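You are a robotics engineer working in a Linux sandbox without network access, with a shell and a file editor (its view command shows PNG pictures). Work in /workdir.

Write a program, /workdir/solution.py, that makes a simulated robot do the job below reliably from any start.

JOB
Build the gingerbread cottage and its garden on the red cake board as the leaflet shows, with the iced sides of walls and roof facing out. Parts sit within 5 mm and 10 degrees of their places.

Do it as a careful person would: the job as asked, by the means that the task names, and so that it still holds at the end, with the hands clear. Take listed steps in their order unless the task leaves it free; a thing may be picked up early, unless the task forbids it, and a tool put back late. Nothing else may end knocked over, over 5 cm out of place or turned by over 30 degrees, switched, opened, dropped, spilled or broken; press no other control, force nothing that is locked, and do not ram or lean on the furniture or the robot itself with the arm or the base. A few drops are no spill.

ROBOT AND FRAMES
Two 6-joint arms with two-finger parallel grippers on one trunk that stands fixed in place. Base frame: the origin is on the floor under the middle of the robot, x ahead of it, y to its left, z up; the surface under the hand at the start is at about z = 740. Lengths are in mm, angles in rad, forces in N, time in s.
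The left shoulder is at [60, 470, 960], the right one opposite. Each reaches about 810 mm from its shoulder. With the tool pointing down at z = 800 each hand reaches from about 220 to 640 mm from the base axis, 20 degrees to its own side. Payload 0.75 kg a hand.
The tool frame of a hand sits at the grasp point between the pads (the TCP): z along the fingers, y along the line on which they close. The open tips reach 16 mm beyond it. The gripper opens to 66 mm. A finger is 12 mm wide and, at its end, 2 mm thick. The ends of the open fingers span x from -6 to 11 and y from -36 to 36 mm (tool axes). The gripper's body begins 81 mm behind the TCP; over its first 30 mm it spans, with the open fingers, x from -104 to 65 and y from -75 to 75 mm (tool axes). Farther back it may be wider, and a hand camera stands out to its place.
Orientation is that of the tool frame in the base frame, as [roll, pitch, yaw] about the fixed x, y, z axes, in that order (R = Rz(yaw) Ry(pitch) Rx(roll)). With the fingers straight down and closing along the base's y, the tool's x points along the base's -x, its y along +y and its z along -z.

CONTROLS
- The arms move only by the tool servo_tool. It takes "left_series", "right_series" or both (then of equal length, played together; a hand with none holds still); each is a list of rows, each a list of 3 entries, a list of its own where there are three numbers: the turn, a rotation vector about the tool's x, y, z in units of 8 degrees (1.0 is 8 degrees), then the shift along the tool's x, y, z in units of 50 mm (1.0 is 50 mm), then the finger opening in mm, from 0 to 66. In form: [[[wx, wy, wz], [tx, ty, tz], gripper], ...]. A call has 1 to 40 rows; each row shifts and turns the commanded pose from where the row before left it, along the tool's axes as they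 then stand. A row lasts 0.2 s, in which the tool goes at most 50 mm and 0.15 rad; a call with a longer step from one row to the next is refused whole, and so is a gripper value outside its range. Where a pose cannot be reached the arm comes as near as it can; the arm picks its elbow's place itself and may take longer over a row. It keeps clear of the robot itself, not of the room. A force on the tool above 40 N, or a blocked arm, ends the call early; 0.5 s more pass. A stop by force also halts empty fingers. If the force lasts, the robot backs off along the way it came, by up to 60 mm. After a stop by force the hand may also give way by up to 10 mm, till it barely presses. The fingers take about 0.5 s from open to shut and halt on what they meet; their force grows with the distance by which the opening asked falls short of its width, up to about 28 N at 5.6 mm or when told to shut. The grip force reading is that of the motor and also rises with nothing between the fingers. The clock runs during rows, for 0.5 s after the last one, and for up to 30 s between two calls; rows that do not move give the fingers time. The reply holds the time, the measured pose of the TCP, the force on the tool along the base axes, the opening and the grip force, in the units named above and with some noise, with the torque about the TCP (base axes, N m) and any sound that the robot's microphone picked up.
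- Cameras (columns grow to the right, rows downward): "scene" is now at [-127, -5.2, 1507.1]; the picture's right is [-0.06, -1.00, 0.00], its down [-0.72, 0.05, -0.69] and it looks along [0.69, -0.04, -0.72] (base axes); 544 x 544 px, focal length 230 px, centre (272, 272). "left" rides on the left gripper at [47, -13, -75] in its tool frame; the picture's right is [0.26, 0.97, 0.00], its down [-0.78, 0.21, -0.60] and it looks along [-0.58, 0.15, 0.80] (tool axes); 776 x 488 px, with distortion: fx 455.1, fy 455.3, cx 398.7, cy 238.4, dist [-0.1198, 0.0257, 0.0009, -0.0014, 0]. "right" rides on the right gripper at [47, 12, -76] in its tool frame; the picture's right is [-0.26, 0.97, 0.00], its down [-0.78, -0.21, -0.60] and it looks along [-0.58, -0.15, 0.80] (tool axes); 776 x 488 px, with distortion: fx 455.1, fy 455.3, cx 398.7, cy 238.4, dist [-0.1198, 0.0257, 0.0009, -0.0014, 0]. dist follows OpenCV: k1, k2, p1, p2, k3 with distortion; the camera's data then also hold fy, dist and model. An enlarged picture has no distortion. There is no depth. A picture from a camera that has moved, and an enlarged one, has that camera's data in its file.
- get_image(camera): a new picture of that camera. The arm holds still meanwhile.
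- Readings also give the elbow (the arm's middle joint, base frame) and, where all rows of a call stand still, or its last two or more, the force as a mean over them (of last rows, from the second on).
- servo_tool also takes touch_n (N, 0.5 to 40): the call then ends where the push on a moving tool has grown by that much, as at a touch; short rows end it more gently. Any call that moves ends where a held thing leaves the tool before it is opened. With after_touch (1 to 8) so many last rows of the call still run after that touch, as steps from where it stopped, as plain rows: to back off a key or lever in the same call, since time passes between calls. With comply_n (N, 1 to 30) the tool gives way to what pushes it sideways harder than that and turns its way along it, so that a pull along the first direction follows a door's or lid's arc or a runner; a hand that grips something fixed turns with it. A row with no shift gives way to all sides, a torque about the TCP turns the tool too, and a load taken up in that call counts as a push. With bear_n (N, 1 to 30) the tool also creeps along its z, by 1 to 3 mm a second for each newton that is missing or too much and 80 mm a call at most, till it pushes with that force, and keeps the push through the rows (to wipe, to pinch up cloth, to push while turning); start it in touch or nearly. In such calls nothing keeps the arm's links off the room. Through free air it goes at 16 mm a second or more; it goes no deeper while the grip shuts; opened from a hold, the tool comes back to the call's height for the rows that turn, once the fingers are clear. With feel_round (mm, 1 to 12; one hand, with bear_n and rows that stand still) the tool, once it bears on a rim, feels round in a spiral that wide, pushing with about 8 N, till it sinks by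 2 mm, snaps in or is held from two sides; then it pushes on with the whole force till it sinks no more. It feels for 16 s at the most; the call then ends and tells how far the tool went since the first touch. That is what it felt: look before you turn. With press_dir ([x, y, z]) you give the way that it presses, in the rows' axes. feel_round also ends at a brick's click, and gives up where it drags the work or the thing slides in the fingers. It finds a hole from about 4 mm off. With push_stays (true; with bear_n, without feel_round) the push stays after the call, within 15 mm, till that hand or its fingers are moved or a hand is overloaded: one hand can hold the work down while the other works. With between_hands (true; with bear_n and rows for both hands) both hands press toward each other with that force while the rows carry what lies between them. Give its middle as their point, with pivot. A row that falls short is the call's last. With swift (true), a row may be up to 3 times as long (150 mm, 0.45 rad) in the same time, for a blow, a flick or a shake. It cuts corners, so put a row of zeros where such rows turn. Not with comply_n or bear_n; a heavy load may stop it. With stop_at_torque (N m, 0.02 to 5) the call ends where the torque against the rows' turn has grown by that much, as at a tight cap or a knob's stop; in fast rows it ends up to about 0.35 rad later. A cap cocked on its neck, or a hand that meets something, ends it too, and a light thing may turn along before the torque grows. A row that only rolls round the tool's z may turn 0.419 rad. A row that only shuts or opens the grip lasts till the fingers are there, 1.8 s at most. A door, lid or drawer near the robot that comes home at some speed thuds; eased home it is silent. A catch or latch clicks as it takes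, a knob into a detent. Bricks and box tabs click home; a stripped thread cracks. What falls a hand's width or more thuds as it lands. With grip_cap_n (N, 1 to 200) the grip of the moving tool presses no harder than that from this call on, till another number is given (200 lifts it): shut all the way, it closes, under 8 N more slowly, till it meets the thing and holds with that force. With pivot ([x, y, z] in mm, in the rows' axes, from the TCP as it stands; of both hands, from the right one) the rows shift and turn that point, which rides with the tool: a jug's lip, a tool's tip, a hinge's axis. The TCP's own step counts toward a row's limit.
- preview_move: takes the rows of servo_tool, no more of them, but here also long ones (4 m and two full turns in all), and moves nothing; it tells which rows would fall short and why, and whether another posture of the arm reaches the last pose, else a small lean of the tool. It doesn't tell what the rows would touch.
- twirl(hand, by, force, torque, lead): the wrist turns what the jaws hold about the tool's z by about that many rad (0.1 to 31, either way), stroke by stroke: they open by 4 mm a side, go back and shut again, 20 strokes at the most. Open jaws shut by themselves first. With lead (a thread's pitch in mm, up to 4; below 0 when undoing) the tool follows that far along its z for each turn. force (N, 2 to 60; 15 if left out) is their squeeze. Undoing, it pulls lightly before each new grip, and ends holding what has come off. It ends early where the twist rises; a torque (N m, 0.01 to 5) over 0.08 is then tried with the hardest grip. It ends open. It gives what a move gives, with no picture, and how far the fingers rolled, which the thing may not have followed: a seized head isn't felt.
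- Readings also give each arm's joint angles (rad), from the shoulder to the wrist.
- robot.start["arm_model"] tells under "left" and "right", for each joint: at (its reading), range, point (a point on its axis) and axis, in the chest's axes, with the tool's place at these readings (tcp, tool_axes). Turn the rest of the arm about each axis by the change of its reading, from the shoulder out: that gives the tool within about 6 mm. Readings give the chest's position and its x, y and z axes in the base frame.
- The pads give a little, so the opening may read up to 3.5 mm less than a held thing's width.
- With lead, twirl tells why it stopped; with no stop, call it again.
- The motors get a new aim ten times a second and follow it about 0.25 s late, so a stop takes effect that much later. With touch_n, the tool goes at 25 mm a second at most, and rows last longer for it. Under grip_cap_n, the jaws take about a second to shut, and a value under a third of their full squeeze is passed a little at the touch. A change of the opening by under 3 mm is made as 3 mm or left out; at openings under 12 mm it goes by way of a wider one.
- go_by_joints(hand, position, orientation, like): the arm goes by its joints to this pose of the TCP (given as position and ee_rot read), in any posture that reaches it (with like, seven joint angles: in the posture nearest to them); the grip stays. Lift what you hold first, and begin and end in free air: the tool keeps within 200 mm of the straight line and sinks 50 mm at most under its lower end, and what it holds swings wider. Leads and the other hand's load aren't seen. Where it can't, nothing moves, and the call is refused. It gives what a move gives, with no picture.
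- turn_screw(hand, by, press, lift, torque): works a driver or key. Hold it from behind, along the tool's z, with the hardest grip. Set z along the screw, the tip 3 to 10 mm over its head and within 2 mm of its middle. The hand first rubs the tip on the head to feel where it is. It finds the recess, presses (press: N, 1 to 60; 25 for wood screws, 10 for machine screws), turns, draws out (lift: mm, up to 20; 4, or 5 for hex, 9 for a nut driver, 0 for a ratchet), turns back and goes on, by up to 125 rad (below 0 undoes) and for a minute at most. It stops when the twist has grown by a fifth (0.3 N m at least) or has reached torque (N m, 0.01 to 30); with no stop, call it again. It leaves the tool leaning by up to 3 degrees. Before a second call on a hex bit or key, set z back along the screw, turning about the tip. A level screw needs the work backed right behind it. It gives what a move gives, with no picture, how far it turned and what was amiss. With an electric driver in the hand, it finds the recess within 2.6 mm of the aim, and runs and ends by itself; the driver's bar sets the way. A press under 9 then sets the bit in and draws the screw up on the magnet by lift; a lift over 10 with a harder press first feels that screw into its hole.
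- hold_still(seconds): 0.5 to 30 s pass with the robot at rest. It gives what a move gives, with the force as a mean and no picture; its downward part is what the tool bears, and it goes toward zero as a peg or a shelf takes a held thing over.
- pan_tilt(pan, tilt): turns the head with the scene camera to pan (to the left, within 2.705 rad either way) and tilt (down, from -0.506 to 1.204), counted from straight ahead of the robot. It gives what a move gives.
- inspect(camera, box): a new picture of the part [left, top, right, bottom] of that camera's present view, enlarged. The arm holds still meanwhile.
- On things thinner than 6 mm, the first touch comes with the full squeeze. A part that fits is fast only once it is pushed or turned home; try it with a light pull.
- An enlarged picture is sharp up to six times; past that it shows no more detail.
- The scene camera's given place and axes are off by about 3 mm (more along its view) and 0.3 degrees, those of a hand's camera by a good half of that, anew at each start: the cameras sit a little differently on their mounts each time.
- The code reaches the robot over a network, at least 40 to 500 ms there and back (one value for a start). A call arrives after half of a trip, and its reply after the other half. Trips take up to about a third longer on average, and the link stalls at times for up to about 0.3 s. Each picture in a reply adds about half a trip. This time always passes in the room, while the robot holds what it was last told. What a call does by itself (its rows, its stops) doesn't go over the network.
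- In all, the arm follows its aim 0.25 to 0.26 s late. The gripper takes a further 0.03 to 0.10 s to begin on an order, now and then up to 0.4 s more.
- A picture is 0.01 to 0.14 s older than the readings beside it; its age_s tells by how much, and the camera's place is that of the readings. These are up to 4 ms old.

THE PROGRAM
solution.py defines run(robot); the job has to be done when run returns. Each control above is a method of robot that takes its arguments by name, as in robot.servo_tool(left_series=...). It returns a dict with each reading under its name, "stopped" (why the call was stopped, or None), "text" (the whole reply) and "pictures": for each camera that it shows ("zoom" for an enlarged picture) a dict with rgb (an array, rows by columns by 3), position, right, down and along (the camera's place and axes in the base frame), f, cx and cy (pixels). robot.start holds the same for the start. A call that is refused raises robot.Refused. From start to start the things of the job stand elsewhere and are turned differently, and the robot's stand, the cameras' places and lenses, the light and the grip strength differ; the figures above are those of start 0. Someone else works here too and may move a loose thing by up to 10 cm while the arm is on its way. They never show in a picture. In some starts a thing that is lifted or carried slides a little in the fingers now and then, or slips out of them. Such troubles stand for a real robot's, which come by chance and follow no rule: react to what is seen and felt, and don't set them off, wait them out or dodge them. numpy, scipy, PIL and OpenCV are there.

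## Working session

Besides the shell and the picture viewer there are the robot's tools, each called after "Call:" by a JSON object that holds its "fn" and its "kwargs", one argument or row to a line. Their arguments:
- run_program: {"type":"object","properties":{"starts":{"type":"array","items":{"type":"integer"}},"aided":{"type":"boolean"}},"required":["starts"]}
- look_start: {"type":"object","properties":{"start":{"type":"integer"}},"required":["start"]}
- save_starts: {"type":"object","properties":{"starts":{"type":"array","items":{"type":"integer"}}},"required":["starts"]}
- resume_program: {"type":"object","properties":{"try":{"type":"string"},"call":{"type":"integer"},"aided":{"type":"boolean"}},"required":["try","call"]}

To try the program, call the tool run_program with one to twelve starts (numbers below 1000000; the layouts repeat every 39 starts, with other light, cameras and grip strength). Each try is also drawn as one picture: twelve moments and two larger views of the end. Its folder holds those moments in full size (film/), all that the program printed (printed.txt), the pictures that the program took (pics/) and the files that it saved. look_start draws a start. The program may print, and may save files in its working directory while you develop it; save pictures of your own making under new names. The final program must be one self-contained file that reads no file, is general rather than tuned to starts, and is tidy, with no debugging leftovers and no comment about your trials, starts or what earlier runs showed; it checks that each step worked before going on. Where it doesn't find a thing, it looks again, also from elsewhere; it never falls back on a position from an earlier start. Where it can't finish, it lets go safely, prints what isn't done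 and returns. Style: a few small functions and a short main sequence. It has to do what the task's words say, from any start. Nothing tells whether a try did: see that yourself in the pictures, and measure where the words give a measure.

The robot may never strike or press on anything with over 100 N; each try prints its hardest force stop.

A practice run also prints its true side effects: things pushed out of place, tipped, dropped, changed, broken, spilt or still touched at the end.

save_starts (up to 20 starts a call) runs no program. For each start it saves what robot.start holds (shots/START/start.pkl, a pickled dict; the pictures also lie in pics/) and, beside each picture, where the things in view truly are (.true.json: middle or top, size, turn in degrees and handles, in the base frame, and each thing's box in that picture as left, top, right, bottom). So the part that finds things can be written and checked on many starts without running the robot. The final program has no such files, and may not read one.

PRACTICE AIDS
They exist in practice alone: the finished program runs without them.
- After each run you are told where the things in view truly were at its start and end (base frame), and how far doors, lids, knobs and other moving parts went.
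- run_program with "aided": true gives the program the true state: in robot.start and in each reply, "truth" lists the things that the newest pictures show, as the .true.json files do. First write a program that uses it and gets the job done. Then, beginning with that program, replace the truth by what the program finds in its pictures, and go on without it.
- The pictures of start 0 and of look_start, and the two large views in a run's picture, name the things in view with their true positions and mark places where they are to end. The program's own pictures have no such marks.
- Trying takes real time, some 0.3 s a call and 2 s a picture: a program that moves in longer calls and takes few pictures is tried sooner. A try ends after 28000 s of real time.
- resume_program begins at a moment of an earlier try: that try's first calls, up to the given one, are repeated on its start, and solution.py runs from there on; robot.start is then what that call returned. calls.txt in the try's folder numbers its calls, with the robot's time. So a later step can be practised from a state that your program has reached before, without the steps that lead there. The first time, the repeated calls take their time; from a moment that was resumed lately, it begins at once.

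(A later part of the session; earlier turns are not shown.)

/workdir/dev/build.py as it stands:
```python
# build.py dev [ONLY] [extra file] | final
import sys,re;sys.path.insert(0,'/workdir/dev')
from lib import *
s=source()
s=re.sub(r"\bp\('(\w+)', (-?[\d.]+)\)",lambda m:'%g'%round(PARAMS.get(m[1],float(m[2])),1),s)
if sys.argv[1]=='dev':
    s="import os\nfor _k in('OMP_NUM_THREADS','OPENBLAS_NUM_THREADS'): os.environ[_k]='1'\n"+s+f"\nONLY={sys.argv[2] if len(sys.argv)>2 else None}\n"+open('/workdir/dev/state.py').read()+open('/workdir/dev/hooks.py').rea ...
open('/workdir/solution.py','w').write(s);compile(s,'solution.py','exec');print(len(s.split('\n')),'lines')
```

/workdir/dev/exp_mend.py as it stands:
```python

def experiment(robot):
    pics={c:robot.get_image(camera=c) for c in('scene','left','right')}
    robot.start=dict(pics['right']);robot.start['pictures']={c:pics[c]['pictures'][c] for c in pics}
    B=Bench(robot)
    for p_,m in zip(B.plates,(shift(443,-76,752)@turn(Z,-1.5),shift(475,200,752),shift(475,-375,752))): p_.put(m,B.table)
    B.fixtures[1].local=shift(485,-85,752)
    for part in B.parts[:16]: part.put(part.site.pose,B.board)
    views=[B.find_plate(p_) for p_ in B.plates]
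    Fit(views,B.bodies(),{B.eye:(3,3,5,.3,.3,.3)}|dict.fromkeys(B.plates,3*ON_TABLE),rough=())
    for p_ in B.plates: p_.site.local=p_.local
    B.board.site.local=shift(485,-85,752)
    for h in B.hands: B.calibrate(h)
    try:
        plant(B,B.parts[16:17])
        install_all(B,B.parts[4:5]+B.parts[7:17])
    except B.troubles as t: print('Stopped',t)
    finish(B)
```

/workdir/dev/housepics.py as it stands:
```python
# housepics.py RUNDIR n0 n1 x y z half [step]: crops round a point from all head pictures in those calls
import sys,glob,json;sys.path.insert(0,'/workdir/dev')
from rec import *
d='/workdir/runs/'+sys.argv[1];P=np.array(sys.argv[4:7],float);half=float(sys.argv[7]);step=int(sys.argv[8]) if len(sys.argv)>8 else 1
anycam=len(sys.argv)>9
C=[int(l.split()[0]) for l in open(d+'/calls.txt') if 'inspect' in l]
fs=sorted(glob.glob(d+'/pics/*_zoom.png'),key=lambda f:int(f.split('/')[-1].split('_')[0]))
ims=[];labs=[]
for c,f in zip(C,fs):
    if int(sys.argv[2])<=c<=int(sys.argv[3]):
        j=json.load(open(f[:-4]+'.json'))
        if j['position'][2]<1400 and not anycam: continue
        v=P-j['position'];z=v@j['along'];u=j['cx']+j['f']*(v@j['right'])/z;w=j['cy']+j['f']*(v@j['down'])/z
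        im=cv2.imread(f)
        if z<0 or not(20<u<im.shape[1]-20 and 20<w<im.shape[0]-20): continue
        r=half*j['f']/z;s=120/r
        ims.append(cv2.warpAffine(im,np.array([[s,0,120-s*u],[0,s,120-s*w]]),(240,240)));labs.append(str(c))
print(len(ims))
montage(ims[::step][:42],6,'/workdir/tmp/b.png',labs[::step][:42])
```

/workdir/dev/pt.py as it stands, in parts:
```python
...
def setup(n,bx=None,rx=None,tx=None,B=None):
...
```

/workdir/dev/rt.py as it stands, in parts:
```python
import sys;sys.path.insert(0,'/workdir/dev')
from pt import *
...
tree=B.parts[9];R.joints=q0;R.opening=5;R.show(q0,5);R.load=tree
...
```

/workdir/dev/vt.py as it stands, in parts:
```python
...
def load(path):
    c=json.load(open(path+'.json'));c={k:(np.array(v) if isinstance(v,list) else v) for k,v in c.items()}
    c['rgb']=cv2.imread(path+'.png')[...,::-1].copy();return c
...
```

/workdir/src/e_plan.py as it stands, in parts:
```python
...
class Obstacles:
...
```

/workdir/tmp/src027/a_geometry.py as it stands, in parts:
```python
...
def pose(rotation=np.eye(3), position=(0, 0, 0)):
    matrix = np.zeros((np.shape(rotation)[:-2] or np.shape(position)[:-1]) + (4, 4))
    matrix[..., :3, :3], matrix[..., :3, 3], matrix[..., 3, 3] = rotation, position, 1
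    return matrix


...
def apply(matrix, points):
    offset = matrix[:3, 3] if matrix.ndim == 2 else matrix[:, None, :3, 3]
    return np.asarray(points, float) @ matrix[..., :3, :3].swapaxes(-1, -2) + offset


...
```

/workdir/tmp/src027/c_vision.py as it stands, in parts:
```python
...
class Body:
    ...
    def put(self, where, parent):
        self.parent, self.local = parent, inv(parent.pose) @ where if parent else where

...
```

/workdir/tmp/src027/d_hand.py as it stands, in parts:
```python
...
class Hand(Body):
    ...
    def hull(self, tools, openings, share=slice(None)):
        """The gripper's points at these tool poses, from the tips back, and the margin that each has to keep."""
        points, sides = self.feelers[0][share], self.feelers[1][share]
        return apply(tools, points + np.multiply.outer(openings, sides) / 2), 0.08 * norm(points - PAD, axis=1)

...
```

```bash
cd /workdir && cat > dev/berth.py <<'E'
import sys;sys.path.insert(0,'/workdir/dev')
from pt import *
for n,bx in((33,441),(16,435)):
    B=setup(n,bx);o=[]
    for part in B.parts[:8]: part.put(part.site.pose,B.board)
    part=B.parts[8];house=Obstacles(B.parts[:8])
    for k in range(4):
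        hold=B.plan(part,part.site)[0].hold;h=hold.hand;keep=part.parent,part.local
        h.hold=hold;h.load=part;part.put(h.pose@inv(hold.tool),h.pinch)
        plan,_=B.plan(part,part.site)
        if plan.taker:
            where=plan.meeting@inv(plan.hold.tool)
            a=house.tree.query(apply(where,part.shape.cloud))[0].min();b=min(house.tree.query(x.hand.hull(where@x.tool,20)[0])[0].min() for x in(plan.hold,plan.taker))
            o.append(f'{a:.0f}/{b:.0f} z{plan.meeting[2,3]:.0f} c{plan.cost:.1f}')
        h.load=None;part.parent,part.local=keep
    print(n,o,flush=True)
E
sed -e "s#sys.path.insert(0,'/workdir/dev')#sys.path[:0]=['/workdir/tmp/old','/workdir/dev']#" dev/berth.py > tmp/old/berth.py
(cd tmp/old && timeout 150 python berth.py > ../old.txt 2>&1 &); (cd dev && timeout 150 python berth.py; echo old; cat ../tmp/old.txt; timeout 60 python rt.py | cut -c1-150); python dev/build.py dev None dev/exp_mend.py
```

```text
33 ['40/40 z888 c4.4', '69/39 z883 c4.2', '32/47 z861 c4.2', '73/45 z892 c4.3']
16 ['78/64 z934 c4.7', '66/75 z866 c4.2', '50/70 z882 c4.3', '47/66 z878 c4.5']
old
33 ['24/36 z865 c4.0', '21/36 z849 c4.1', '31/47 z861 c3.9', '29/17 z852 c4.0']
16 ['25/42 z854 c4.2', '66/75 z866 c4.2', '38/22 z868 c4.3', '71/28 z882 c4.2']
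2188 lines
```

Call:
{"fn": "resume_program", "kwargs": {
  "try": "027_start224907",
  "call": 1543,
  "aided": true
}}

```text
start 224907: the program crashed; ended at 2625 s after 3 calls; force stops 0; side effects: none; picture: runs/028_start224907/film.png
truly, at the start (base frame, mm): gingerbread side wall middle [340.0, 180.0, 785.0], turned -90.0 degrees; gingerbread side wall middle [394.0, 180.0, 785.0], turned -90.0 degrees; gingerbread door gable middle [556.0, 180.0, 807.0], turned -90.0 degrees; gingerbread window gable middle [610.0, 180.0, 807.0], turned -90.0 degrees; sugar door middle [365.0, 290.0, 773.0], turned 0.0 degrees; gingerbread roof panel middle [448.0, 180.0, 798.0], turned -90.0 degrees; gingerbread roof panel middle [502.0, 180.0, 798.0], turned -90.0 degrees; gingerbread chimney middle [419.0, 291.0, 771.0], turned -172.0 degrees; tree cookie middle [545.0, -300.0, 788.0], turned -90.0 degrees; tree cookie middle [545.0, -375.0, 788.0], turned -90.0 degrees; tree cookie middle [545.0, -450.0, 788.0], turned -90.0 degrees; lollipop middle [518.0, -301.0, 759.0], turned -163.0 degrees; lollipop middle [412.0, -477.0, 759.0], turned -89.0 degrees; gingerbread fence middle [415.0, -325.0, 770.0], turned -90.0 degrees; gingerbread fence middle [415.0, -425.0, 770.0], turned -90.0 degrees; gumdrop middle [331.0, -263.0, 762.0], turned -136.0 degrees
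truly, at the end (base frame, mm): gingerbread door gable middle [443.0, -75.0, 807.0], turned -91.0 degrees; gingerbread roof panel middle [488.0, -28.0, 832.0], turned -168.0 degrees; gingerbread roof panel middle [489.0, -115.0, 834.0], turned -3.0 degrees; gingerbread chimney middle [500.0, -62.0, 870.0], turned -77.0 degrees; tree cookie middle [525.0, -187.0, 788.0], turned -92.0 degrees; tree cookie middle [461.0, 31.0, 788.0], turned -93.0 degrees; tree cookie middle [531.0, 29.0, 788.0], turned -92.0 degrees; lollipop middle [394.0, -170.0, 783.0], turned -136.0 degrees; lollipop middle [399.0, 20.0, 783.0], turned 116.0 degrees; gingerbread fence middle [338.0, -170.0, 770.0], turned 88.0 degrees; gingerbread fence middle [343.0, 24.0, 770.0], turned 89.0 degrees; gumdrop middle [680.0, -413.0, 749.0], turned 118.0 degrees; gumdrop middle [572.0, -471.0, 762.0], turned 117.0 degrees; gumdrop middle [328.0, -473.0, 762.0], turned 120.0 degrees; sweets rack middle [476.0, -371.0, 754.0], turned -91.0 degrees; biscuit rack middle [478.0, 205.0, 756.0], turned -90.0 degrees
.py", line 2090, in _init
    def _init(f,s,*a): f(s,*a);_D['B']=s
                       ~^^^^^^
  File "solution.py", line 1397, in __init__
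    self.hands = left, right = Hand(robot, 'left'), Hand(robot, 'right')
                               ~~~~^^^^^^^^^^^^^^^
  File "solution.py", line 881, in __init__
    mount = inv(pose_reading(robot.start, side)) @ camera_pose(robot.start['pictures'][side])
                ~~~~~~~~~~~~^^^^^^^^^^^^^^^^^^^
  File "solution.py", line 859, in pose_reading
    return pose(Rotation.from_euler('xyz', reply[side + '_ee_rot']).as_matrix(), reply[side + '_position'])
                                           ~~~~~^^^^^^^^^^^^^^^^^^
KeyError: 'left_ee_rot'

Traceback (most recent call last):
  File "solution.py", line 2169, in run
    _say('END cpu',_tm.process_time());_rec(kind='end',post=get_state(_D['B']))
                                                            ~~~~~~~~~^^^^^^^^^
  File "solution.py", line 2054, in get_state
    N=nodes_of(B);K={id(v):k for k,v in N.items()}
  File "solution.py", line 2049, in nodes_of
    N={'eye':B.eye,'table':B.table,'trunk':B.fixtures[0],'leaflet':B.fixtures[1]}
             ^^^^^
AttributeError: 'NoneType' object has no attribute 'eye'
```

```bash
cd /workdir && sed -i "s/robot.start=dict(pics\['right'\])/robot.start=dict(robot.hold_still(seconds=0.5))/" dev/exp_mend.py && python - <<'E'
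import pickle
s=pickle.load(open('/workdir/runs/028_start224907/start.pkl','rb'));print(list(s))
E
python dev/build.py dev None dev/exp_mend.py
```

```text
['stopped', 'text', 't', 'left_position', 'left_ee_rot', 'left_ft_force', 'left_ft_torque', 'left_opening', 'left_grip_force', 'left_joint angles', 'left_elbow', 'right_position', 'right_ee_rot', 'right_ft_force', 'right_ft_torque', 'right_opening', 'right_grip_force', 'right_joint angles', 'right_elbow', "right joints allow a turn about the tool's z of", 'chest position', 'chest axes', 'head pan, tilt', 'truth', 'pictures', 'arm_model']
2188 lines
```

Call:
{"fn": "resume_program", "kwargs": {
  "try": "027_start224907",
  "call": 1543,
  "aided": true
}}

```text
start 224907: the program ran to its end; ended at 3229 s after 363 calls; force stops 0; side effects: none; picture: runs/029_start224907/film.png
truly, at the start (base frame, mm): gingerbread side wall middle [340.0, 180.0, 785.0], turned -90.0 degrees; gingerbread side wall middle [394.0, 180.0, 785.0], turned -90.0 degrees; gingerbread door gable middle [556.0, 180.0, 807.0], turned -90.0 degrees; gingerbread window gable middle [610.0, 180.0, 807.0], turned -90.0 degrees; sugar door middle [365.0, 290.0, 773.0], turned 0.0 degrees; gingerbread roof panel middle [448.0, 180.0, 798.0], turned -90.0 degrees; gingerbread roof panel middle [502.0, 180.0, 798.0], turned -90.0 degrees; gingerbread chimney middle [419.0, 291.0, 771.0], turned -172.0 degrees; tree cookie middle [545.0, -300.0, 788.0], turned -90.0 degrees; tree cookie middle [545.0, -375.0, 788.0], turned -90.0 degrees; tree cookie middle [545.0, -450.0, 788.0], turned -90.0 degrees; lollipop middle [518.0, -301.0, 759.0], turned -163.0 degrees; lollipop middle [412.0, -477.0, 759.0], turned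 -89.0 degrees; gingerbread fence middle [415.0, -325.0, 770.0], turned -90.0 degrees; gingerbread fence middle [415.0, -425.0, 770.0], turned -90.0 degrees; gumdrop middle [331.0, -263.0, 762.0], turned -136.0 degrees
truly, at the end (base frame, mm): gingerbread side wall middle [489.0, -33.0, 785.0], turned 179.0 degrees; gingerbread side wall middle [487.0, -122.0, 785.0], turned -1.0 degrees; gingerbread door gable middle [443.0, -76.0, 807.0], turned -91.0 degrees; sugar door middle [418.0, -95.0, 773.0], turned -2.0 degrees; gingerbread roof panel middle [489.0, -40.0, 834.0], turned 179.0 degrees; gingerbread roof panel middle [487.0, -115.0, 834.0], turned -1.0 degrees; gingerbread chimney middle [488.0, -78.0, 875.0], turned 89.0 degrees; tree cookie middle [525.0, -187.0, 788.0], turned -92.0 degrees; tree cookie middle [461.0, 31.0, 788.0], turned -93.0 degrees; tree cookie middle [531.0, 29.0, 788.0], turned -92.0 degrees; lollipop middle [394.0, -170.0, 783.0], turned -136.0 degrees; lollipop middle [399.0, 20.0, 783.0], turned 116.0 degrees; gingerbread fence middle [338.0, -170.0, 770.0], turned 88.0 degrees; gingerbread fence middle [343.0, 24.0, 770.0], turned 89.0 degrees; gumdrop middle [382.0, -45.0, 762.0], turned -58.0 degrees; gumdrop middle [381.0, -104.0, 762.0], turned 127.0 degrees
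Setback: the right arm fell short.
Not in place: yellow gumdrop, yellow gumdrop.
```

```bash
cd /workdir && grep -E "=====|-----|plan |identify|SETBACK|!!|pick_up|ease_in|hand_over|drag|END" runs/029_start224907/dev.log | cut -c1-170; grep travel runs/029_start224907/dev.log | awk '{print $NF}' | sort -n | tail -5 | tr '\n' ' '; python dev/housepics.py 029_start224907 1 5000 488 -70 830 110 3; python dev/build.py final && cp solution.py tmp/final030.py && awk 'length>120' solution.py | wc -l && diff tmp/final026.py solution.py; python - <<'E'
import random
random.seed(78)
print([l+39*random.randrange(1000,25000) for l in [34,36,38,33,35,15,11,2,31,18,25,13]])
E
```

```text
[20 2652s] identify purple gumdrop True at [ 680.4 -403.8  749.1] tilt 85 on table cpu 5.2 est-true [0.4 9.2 0.1] tilt 92 gumdrop
[20 2652s] plan purple gumdrop right cost 1.9 pad [ 0.  -0.  11.5] w 17.5   cpu 0.7
[20 2652s] pick_up purple gumdrop
[41 2691s] plan purple gumdrop right cost 0.6 pad [-2.4  1.4 10.1] w 17.5   cpu 0.0
[41 2691s] ease_in purple gumdrop right site
[79 2745s] !! ["right hand out of reach, approached as far as the arm can: row 7 (row 7: the arm would meet the robot's body; short by 7.0 mm and 0.0 rad)"]
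[79 2745s] SETBACK let_go the right arm fell short
[79 2745s] SETBACK ease_in the right arm fell short
[79 2745s] SETBACK the right arm fell short
[88 2766s] identify purple gumdrop True at [380.2 -95.7 762.2] tilt 1 on board cpu 8.9 est-true [-0.8  8.3  0.2] tilt 0 gumdrop
[88 2766s] ===== 16 purple gumdrop 121s [-0.   0.6  0.2 -1.1 -0.7  3.3]
[97 2791s] identify chimney True at [498.  -53.3 870.9] tilt 5 on board cpu 4.9 est-true [-2.   8.7  0.9] tilt 5 gingerbread chimney
[101 2802s] plan chimney left cost 0.3 pad [ 0.  0. 25.] w 24.5   cpu 0.9
[101 2802s] pick_up chimney
[117 2828s] plan chimney left cost 0.0 pad [-6.9 -0.9 22.8] w 24.5   cpu 0.0
[117 2828s] ease_in chimney left site
[149 2868s] plan chimney left cost 0.0 pad [ 0.  0. 20.] w 24.5   cpu 1.1
[150 2877s] pick_up chimney
[165 2898s] plan chimney left cost 0.0 pad [ 0.9  0.6 18. ] w 24.5   cpu 0.0
[165 2898s] ease_in chimney left site
[191 2937s] ===== 7 chimney 136s [ -47.7  367.5 -105.9   -2.9    4.1    2. ]
[192 2937s] plan roof panel left cost 10.2 pad [-57.3  -2.9  46.7] w 15.5 -> pad [60.   0.  67.3]  cpu 8.0
[193 2955s] pick_up roof panel
[221 2993s] plan roof panel left cost 5.5 pad [-56.   -7.5  45.8] w 15.5 -> pad [60.   0.  67.3]  cpu 8.4
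[221 2993s] hand_over roof panel
[254 3050s] plan roof panel right cost 0.0 pad [64.5  1.1 69.8] w 6.0   cpu 0.0
[255 3056s] ease_in roof panel right site
[284 3107s] ===== 5 roof panel 170s [-0.6  0.6 -1.3 -0.3 -0.3  0.1]
[285 3107s] ----- 6 roof panel 0s [-1.7 -0.7  0.4  0.5 -0.3  0.2]
[286 3107s] plan chimney left cost 0.2 pad [ 0.  0. 25.] w 24.5   cpu 1.1
[287 3119s] pick_up chimney
[305 3148s] plan chimney left cost 0.1 pad [-1.8  0.2 25.1] w 24.5   cpu 0.0
[305 3148s] ease_in chimney left site
[348 3207s] ===== 7 chimney 100s [-1.5 -0.5 -1.4  0.1  2.2 -0.4]
[353 3222s] ----- 4 door 0s [-0.8 -1.1 -0.  -1.3 -0.  -0.1]
[354 3222s] ----- 7 chimney 0s [-1.8 -0.6 -1.4  0.1  3.3  0. ]
[355 3222s] ----- 8 tree 0s [ 0.2 -0.3 -0.   0.  -0.8 -0. ]
[356 3222s] ----- 9 tree 0s [ 0.  -0.1 -0.   0.1 -0.5 -1.4]
[357 3222s] ----- 10 tree 0s [-0.4 -0.4 -0.   0.2 -0.1  0.9]
[358 3222s] ----- 11 lollipop 0s [-0.2 -0.4  0.   0.3 -0.7  0.8]
[359 3222s] ----- 12 lollipop 0s [ 0.2 -0.1  0.  -0.3 -0.5  0.2]
[360 3222s] ----- 13 fence 0s [ 0.7  0.4  0.  -0.1 -0.9  0. ]
[361 3222s] ----- 14 fence 0s [ 0.6  0.3  0.  -0.1 -0.7 -0.1]
[362 3222s] ----- 15 purple gumdrop 0s [ 0.1 -0.4  0.   0.2 -0.1 -0. ]
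[363 3222s] ----- 16 purple gumdrop 0s [ 0.5  0.8  0.2 -0.7 -1.1  2.9]
[363 3222s] END cpu 92.226746063
0.8 1.0 1.1 1.2 1.4 47
2043 lines
0
1036c1036
< DETOUR = 3
---
> DETOUR, BERTH = 3, 25
1270c1270,1271
<         room, least = self.obstacles.room(apply(where, self.part.shape.cloud[::5]), 12), 3 if giver.hand.load else 4
---
>         berth = self.obstacles.room(apply(where, self.part.shape.cloud[::5]), 15, BERTH)
>         room, least = 12 * (berth > 0), 3 if giver.hand.load else 4
1276,1277c1277,1279
<         is_clear = room > least and self.obstacles.room(np.vstack([given, taken]), margins + 13).min() > 0
<         return crowding(room, least) if is_clear else np.inf
---
>         if room > least:
>             berth = min(berth, self.obstacles.room(np.vstack([given, taken]), margins + 13, BERTH).min())
>         return crowding(room, least) + 3 * (1 - berth / BERTH) ** 2 if berth > 0 else np.inf
1298c1300
<         return among.room(np.vstack([apply(tool, points), apply(fore, bone)]), margins, 26)
---
>         return among.room(np.vstack([apply(tool, points), apply(fore, bone)]), margins, 41)
1307c1309
<     start, at_start, at_goal = hand.angles, room(hand.angles), room(goal)
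---
>     start, at_start, at_goal = hand.angles, min(room(hand.angles), 26), min(room(goal), 26)
1316c1318,1319
<         need = np.minimum(at_start - 4 + 2 * steps, at_goal - 4 + 2 * steps[::-1]).clip(max=25 - attempt / 30)
---
>         most = max(40 - attempt / 4, 25 - attempt / 30)
>         need = np.minimum(at_start + 2 * steps, at_goal + 2 * steps[::-1]).clip(max=most + 4) - 4
1561a1565,1569
>     def is_on_table(self, spot):
>         """Whether a spot is on the part of the table within reach; the leaflet's pictures don't count."""
>         x, y, z = spot - self.board.site.pose[:3, 3]
>         return -280 < x < (170 if abs(y) < 245 else 320) and abs(y) < 550 and abs(z) < 130
> 
1565,1567c1573,1574
<         image, middle = colour_map(view, self.bodies(part), part.shape.colour), self.board.site.pose[:3, 3] - 45 * X
<         found = [view.spots(patch, depths).mean(0) for patch in patches(image)]
<         return [spot for spot in found if (abs(spot - middle) < (235, 550, 130)).all()][:3]
---
>         image = colour_map(view, self.bodies(part), part.shape.colour)
>         return list(filter(self.is_on_table, [view.spots(patch, depths).mean(0) for patch in patches(image)]))[:3]
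1972a1980
>             bench.park(*bench.hands)
1976a1985,1991
> def mend_roof(bench, roofs, chimney):
>     """A chimney out of place may tell of a shifted roof panel, which is set back with the chimney out of the way."""
>     if not all_stand(bench, [chimney]) and not all_stand(bench, roofs):
>         install(bench, chimney, *chimney.holders)
>         install_all(bench, [*roofs, chimney])
> 
> 
1981a1997
>     mend_roof(bench, bench.parts[5:7], bench.parts[7])
[278845, 161730, 422681, 888609, 972461, 367863, 585284, 82604, 876712, 227232, 871519, 551083]
```

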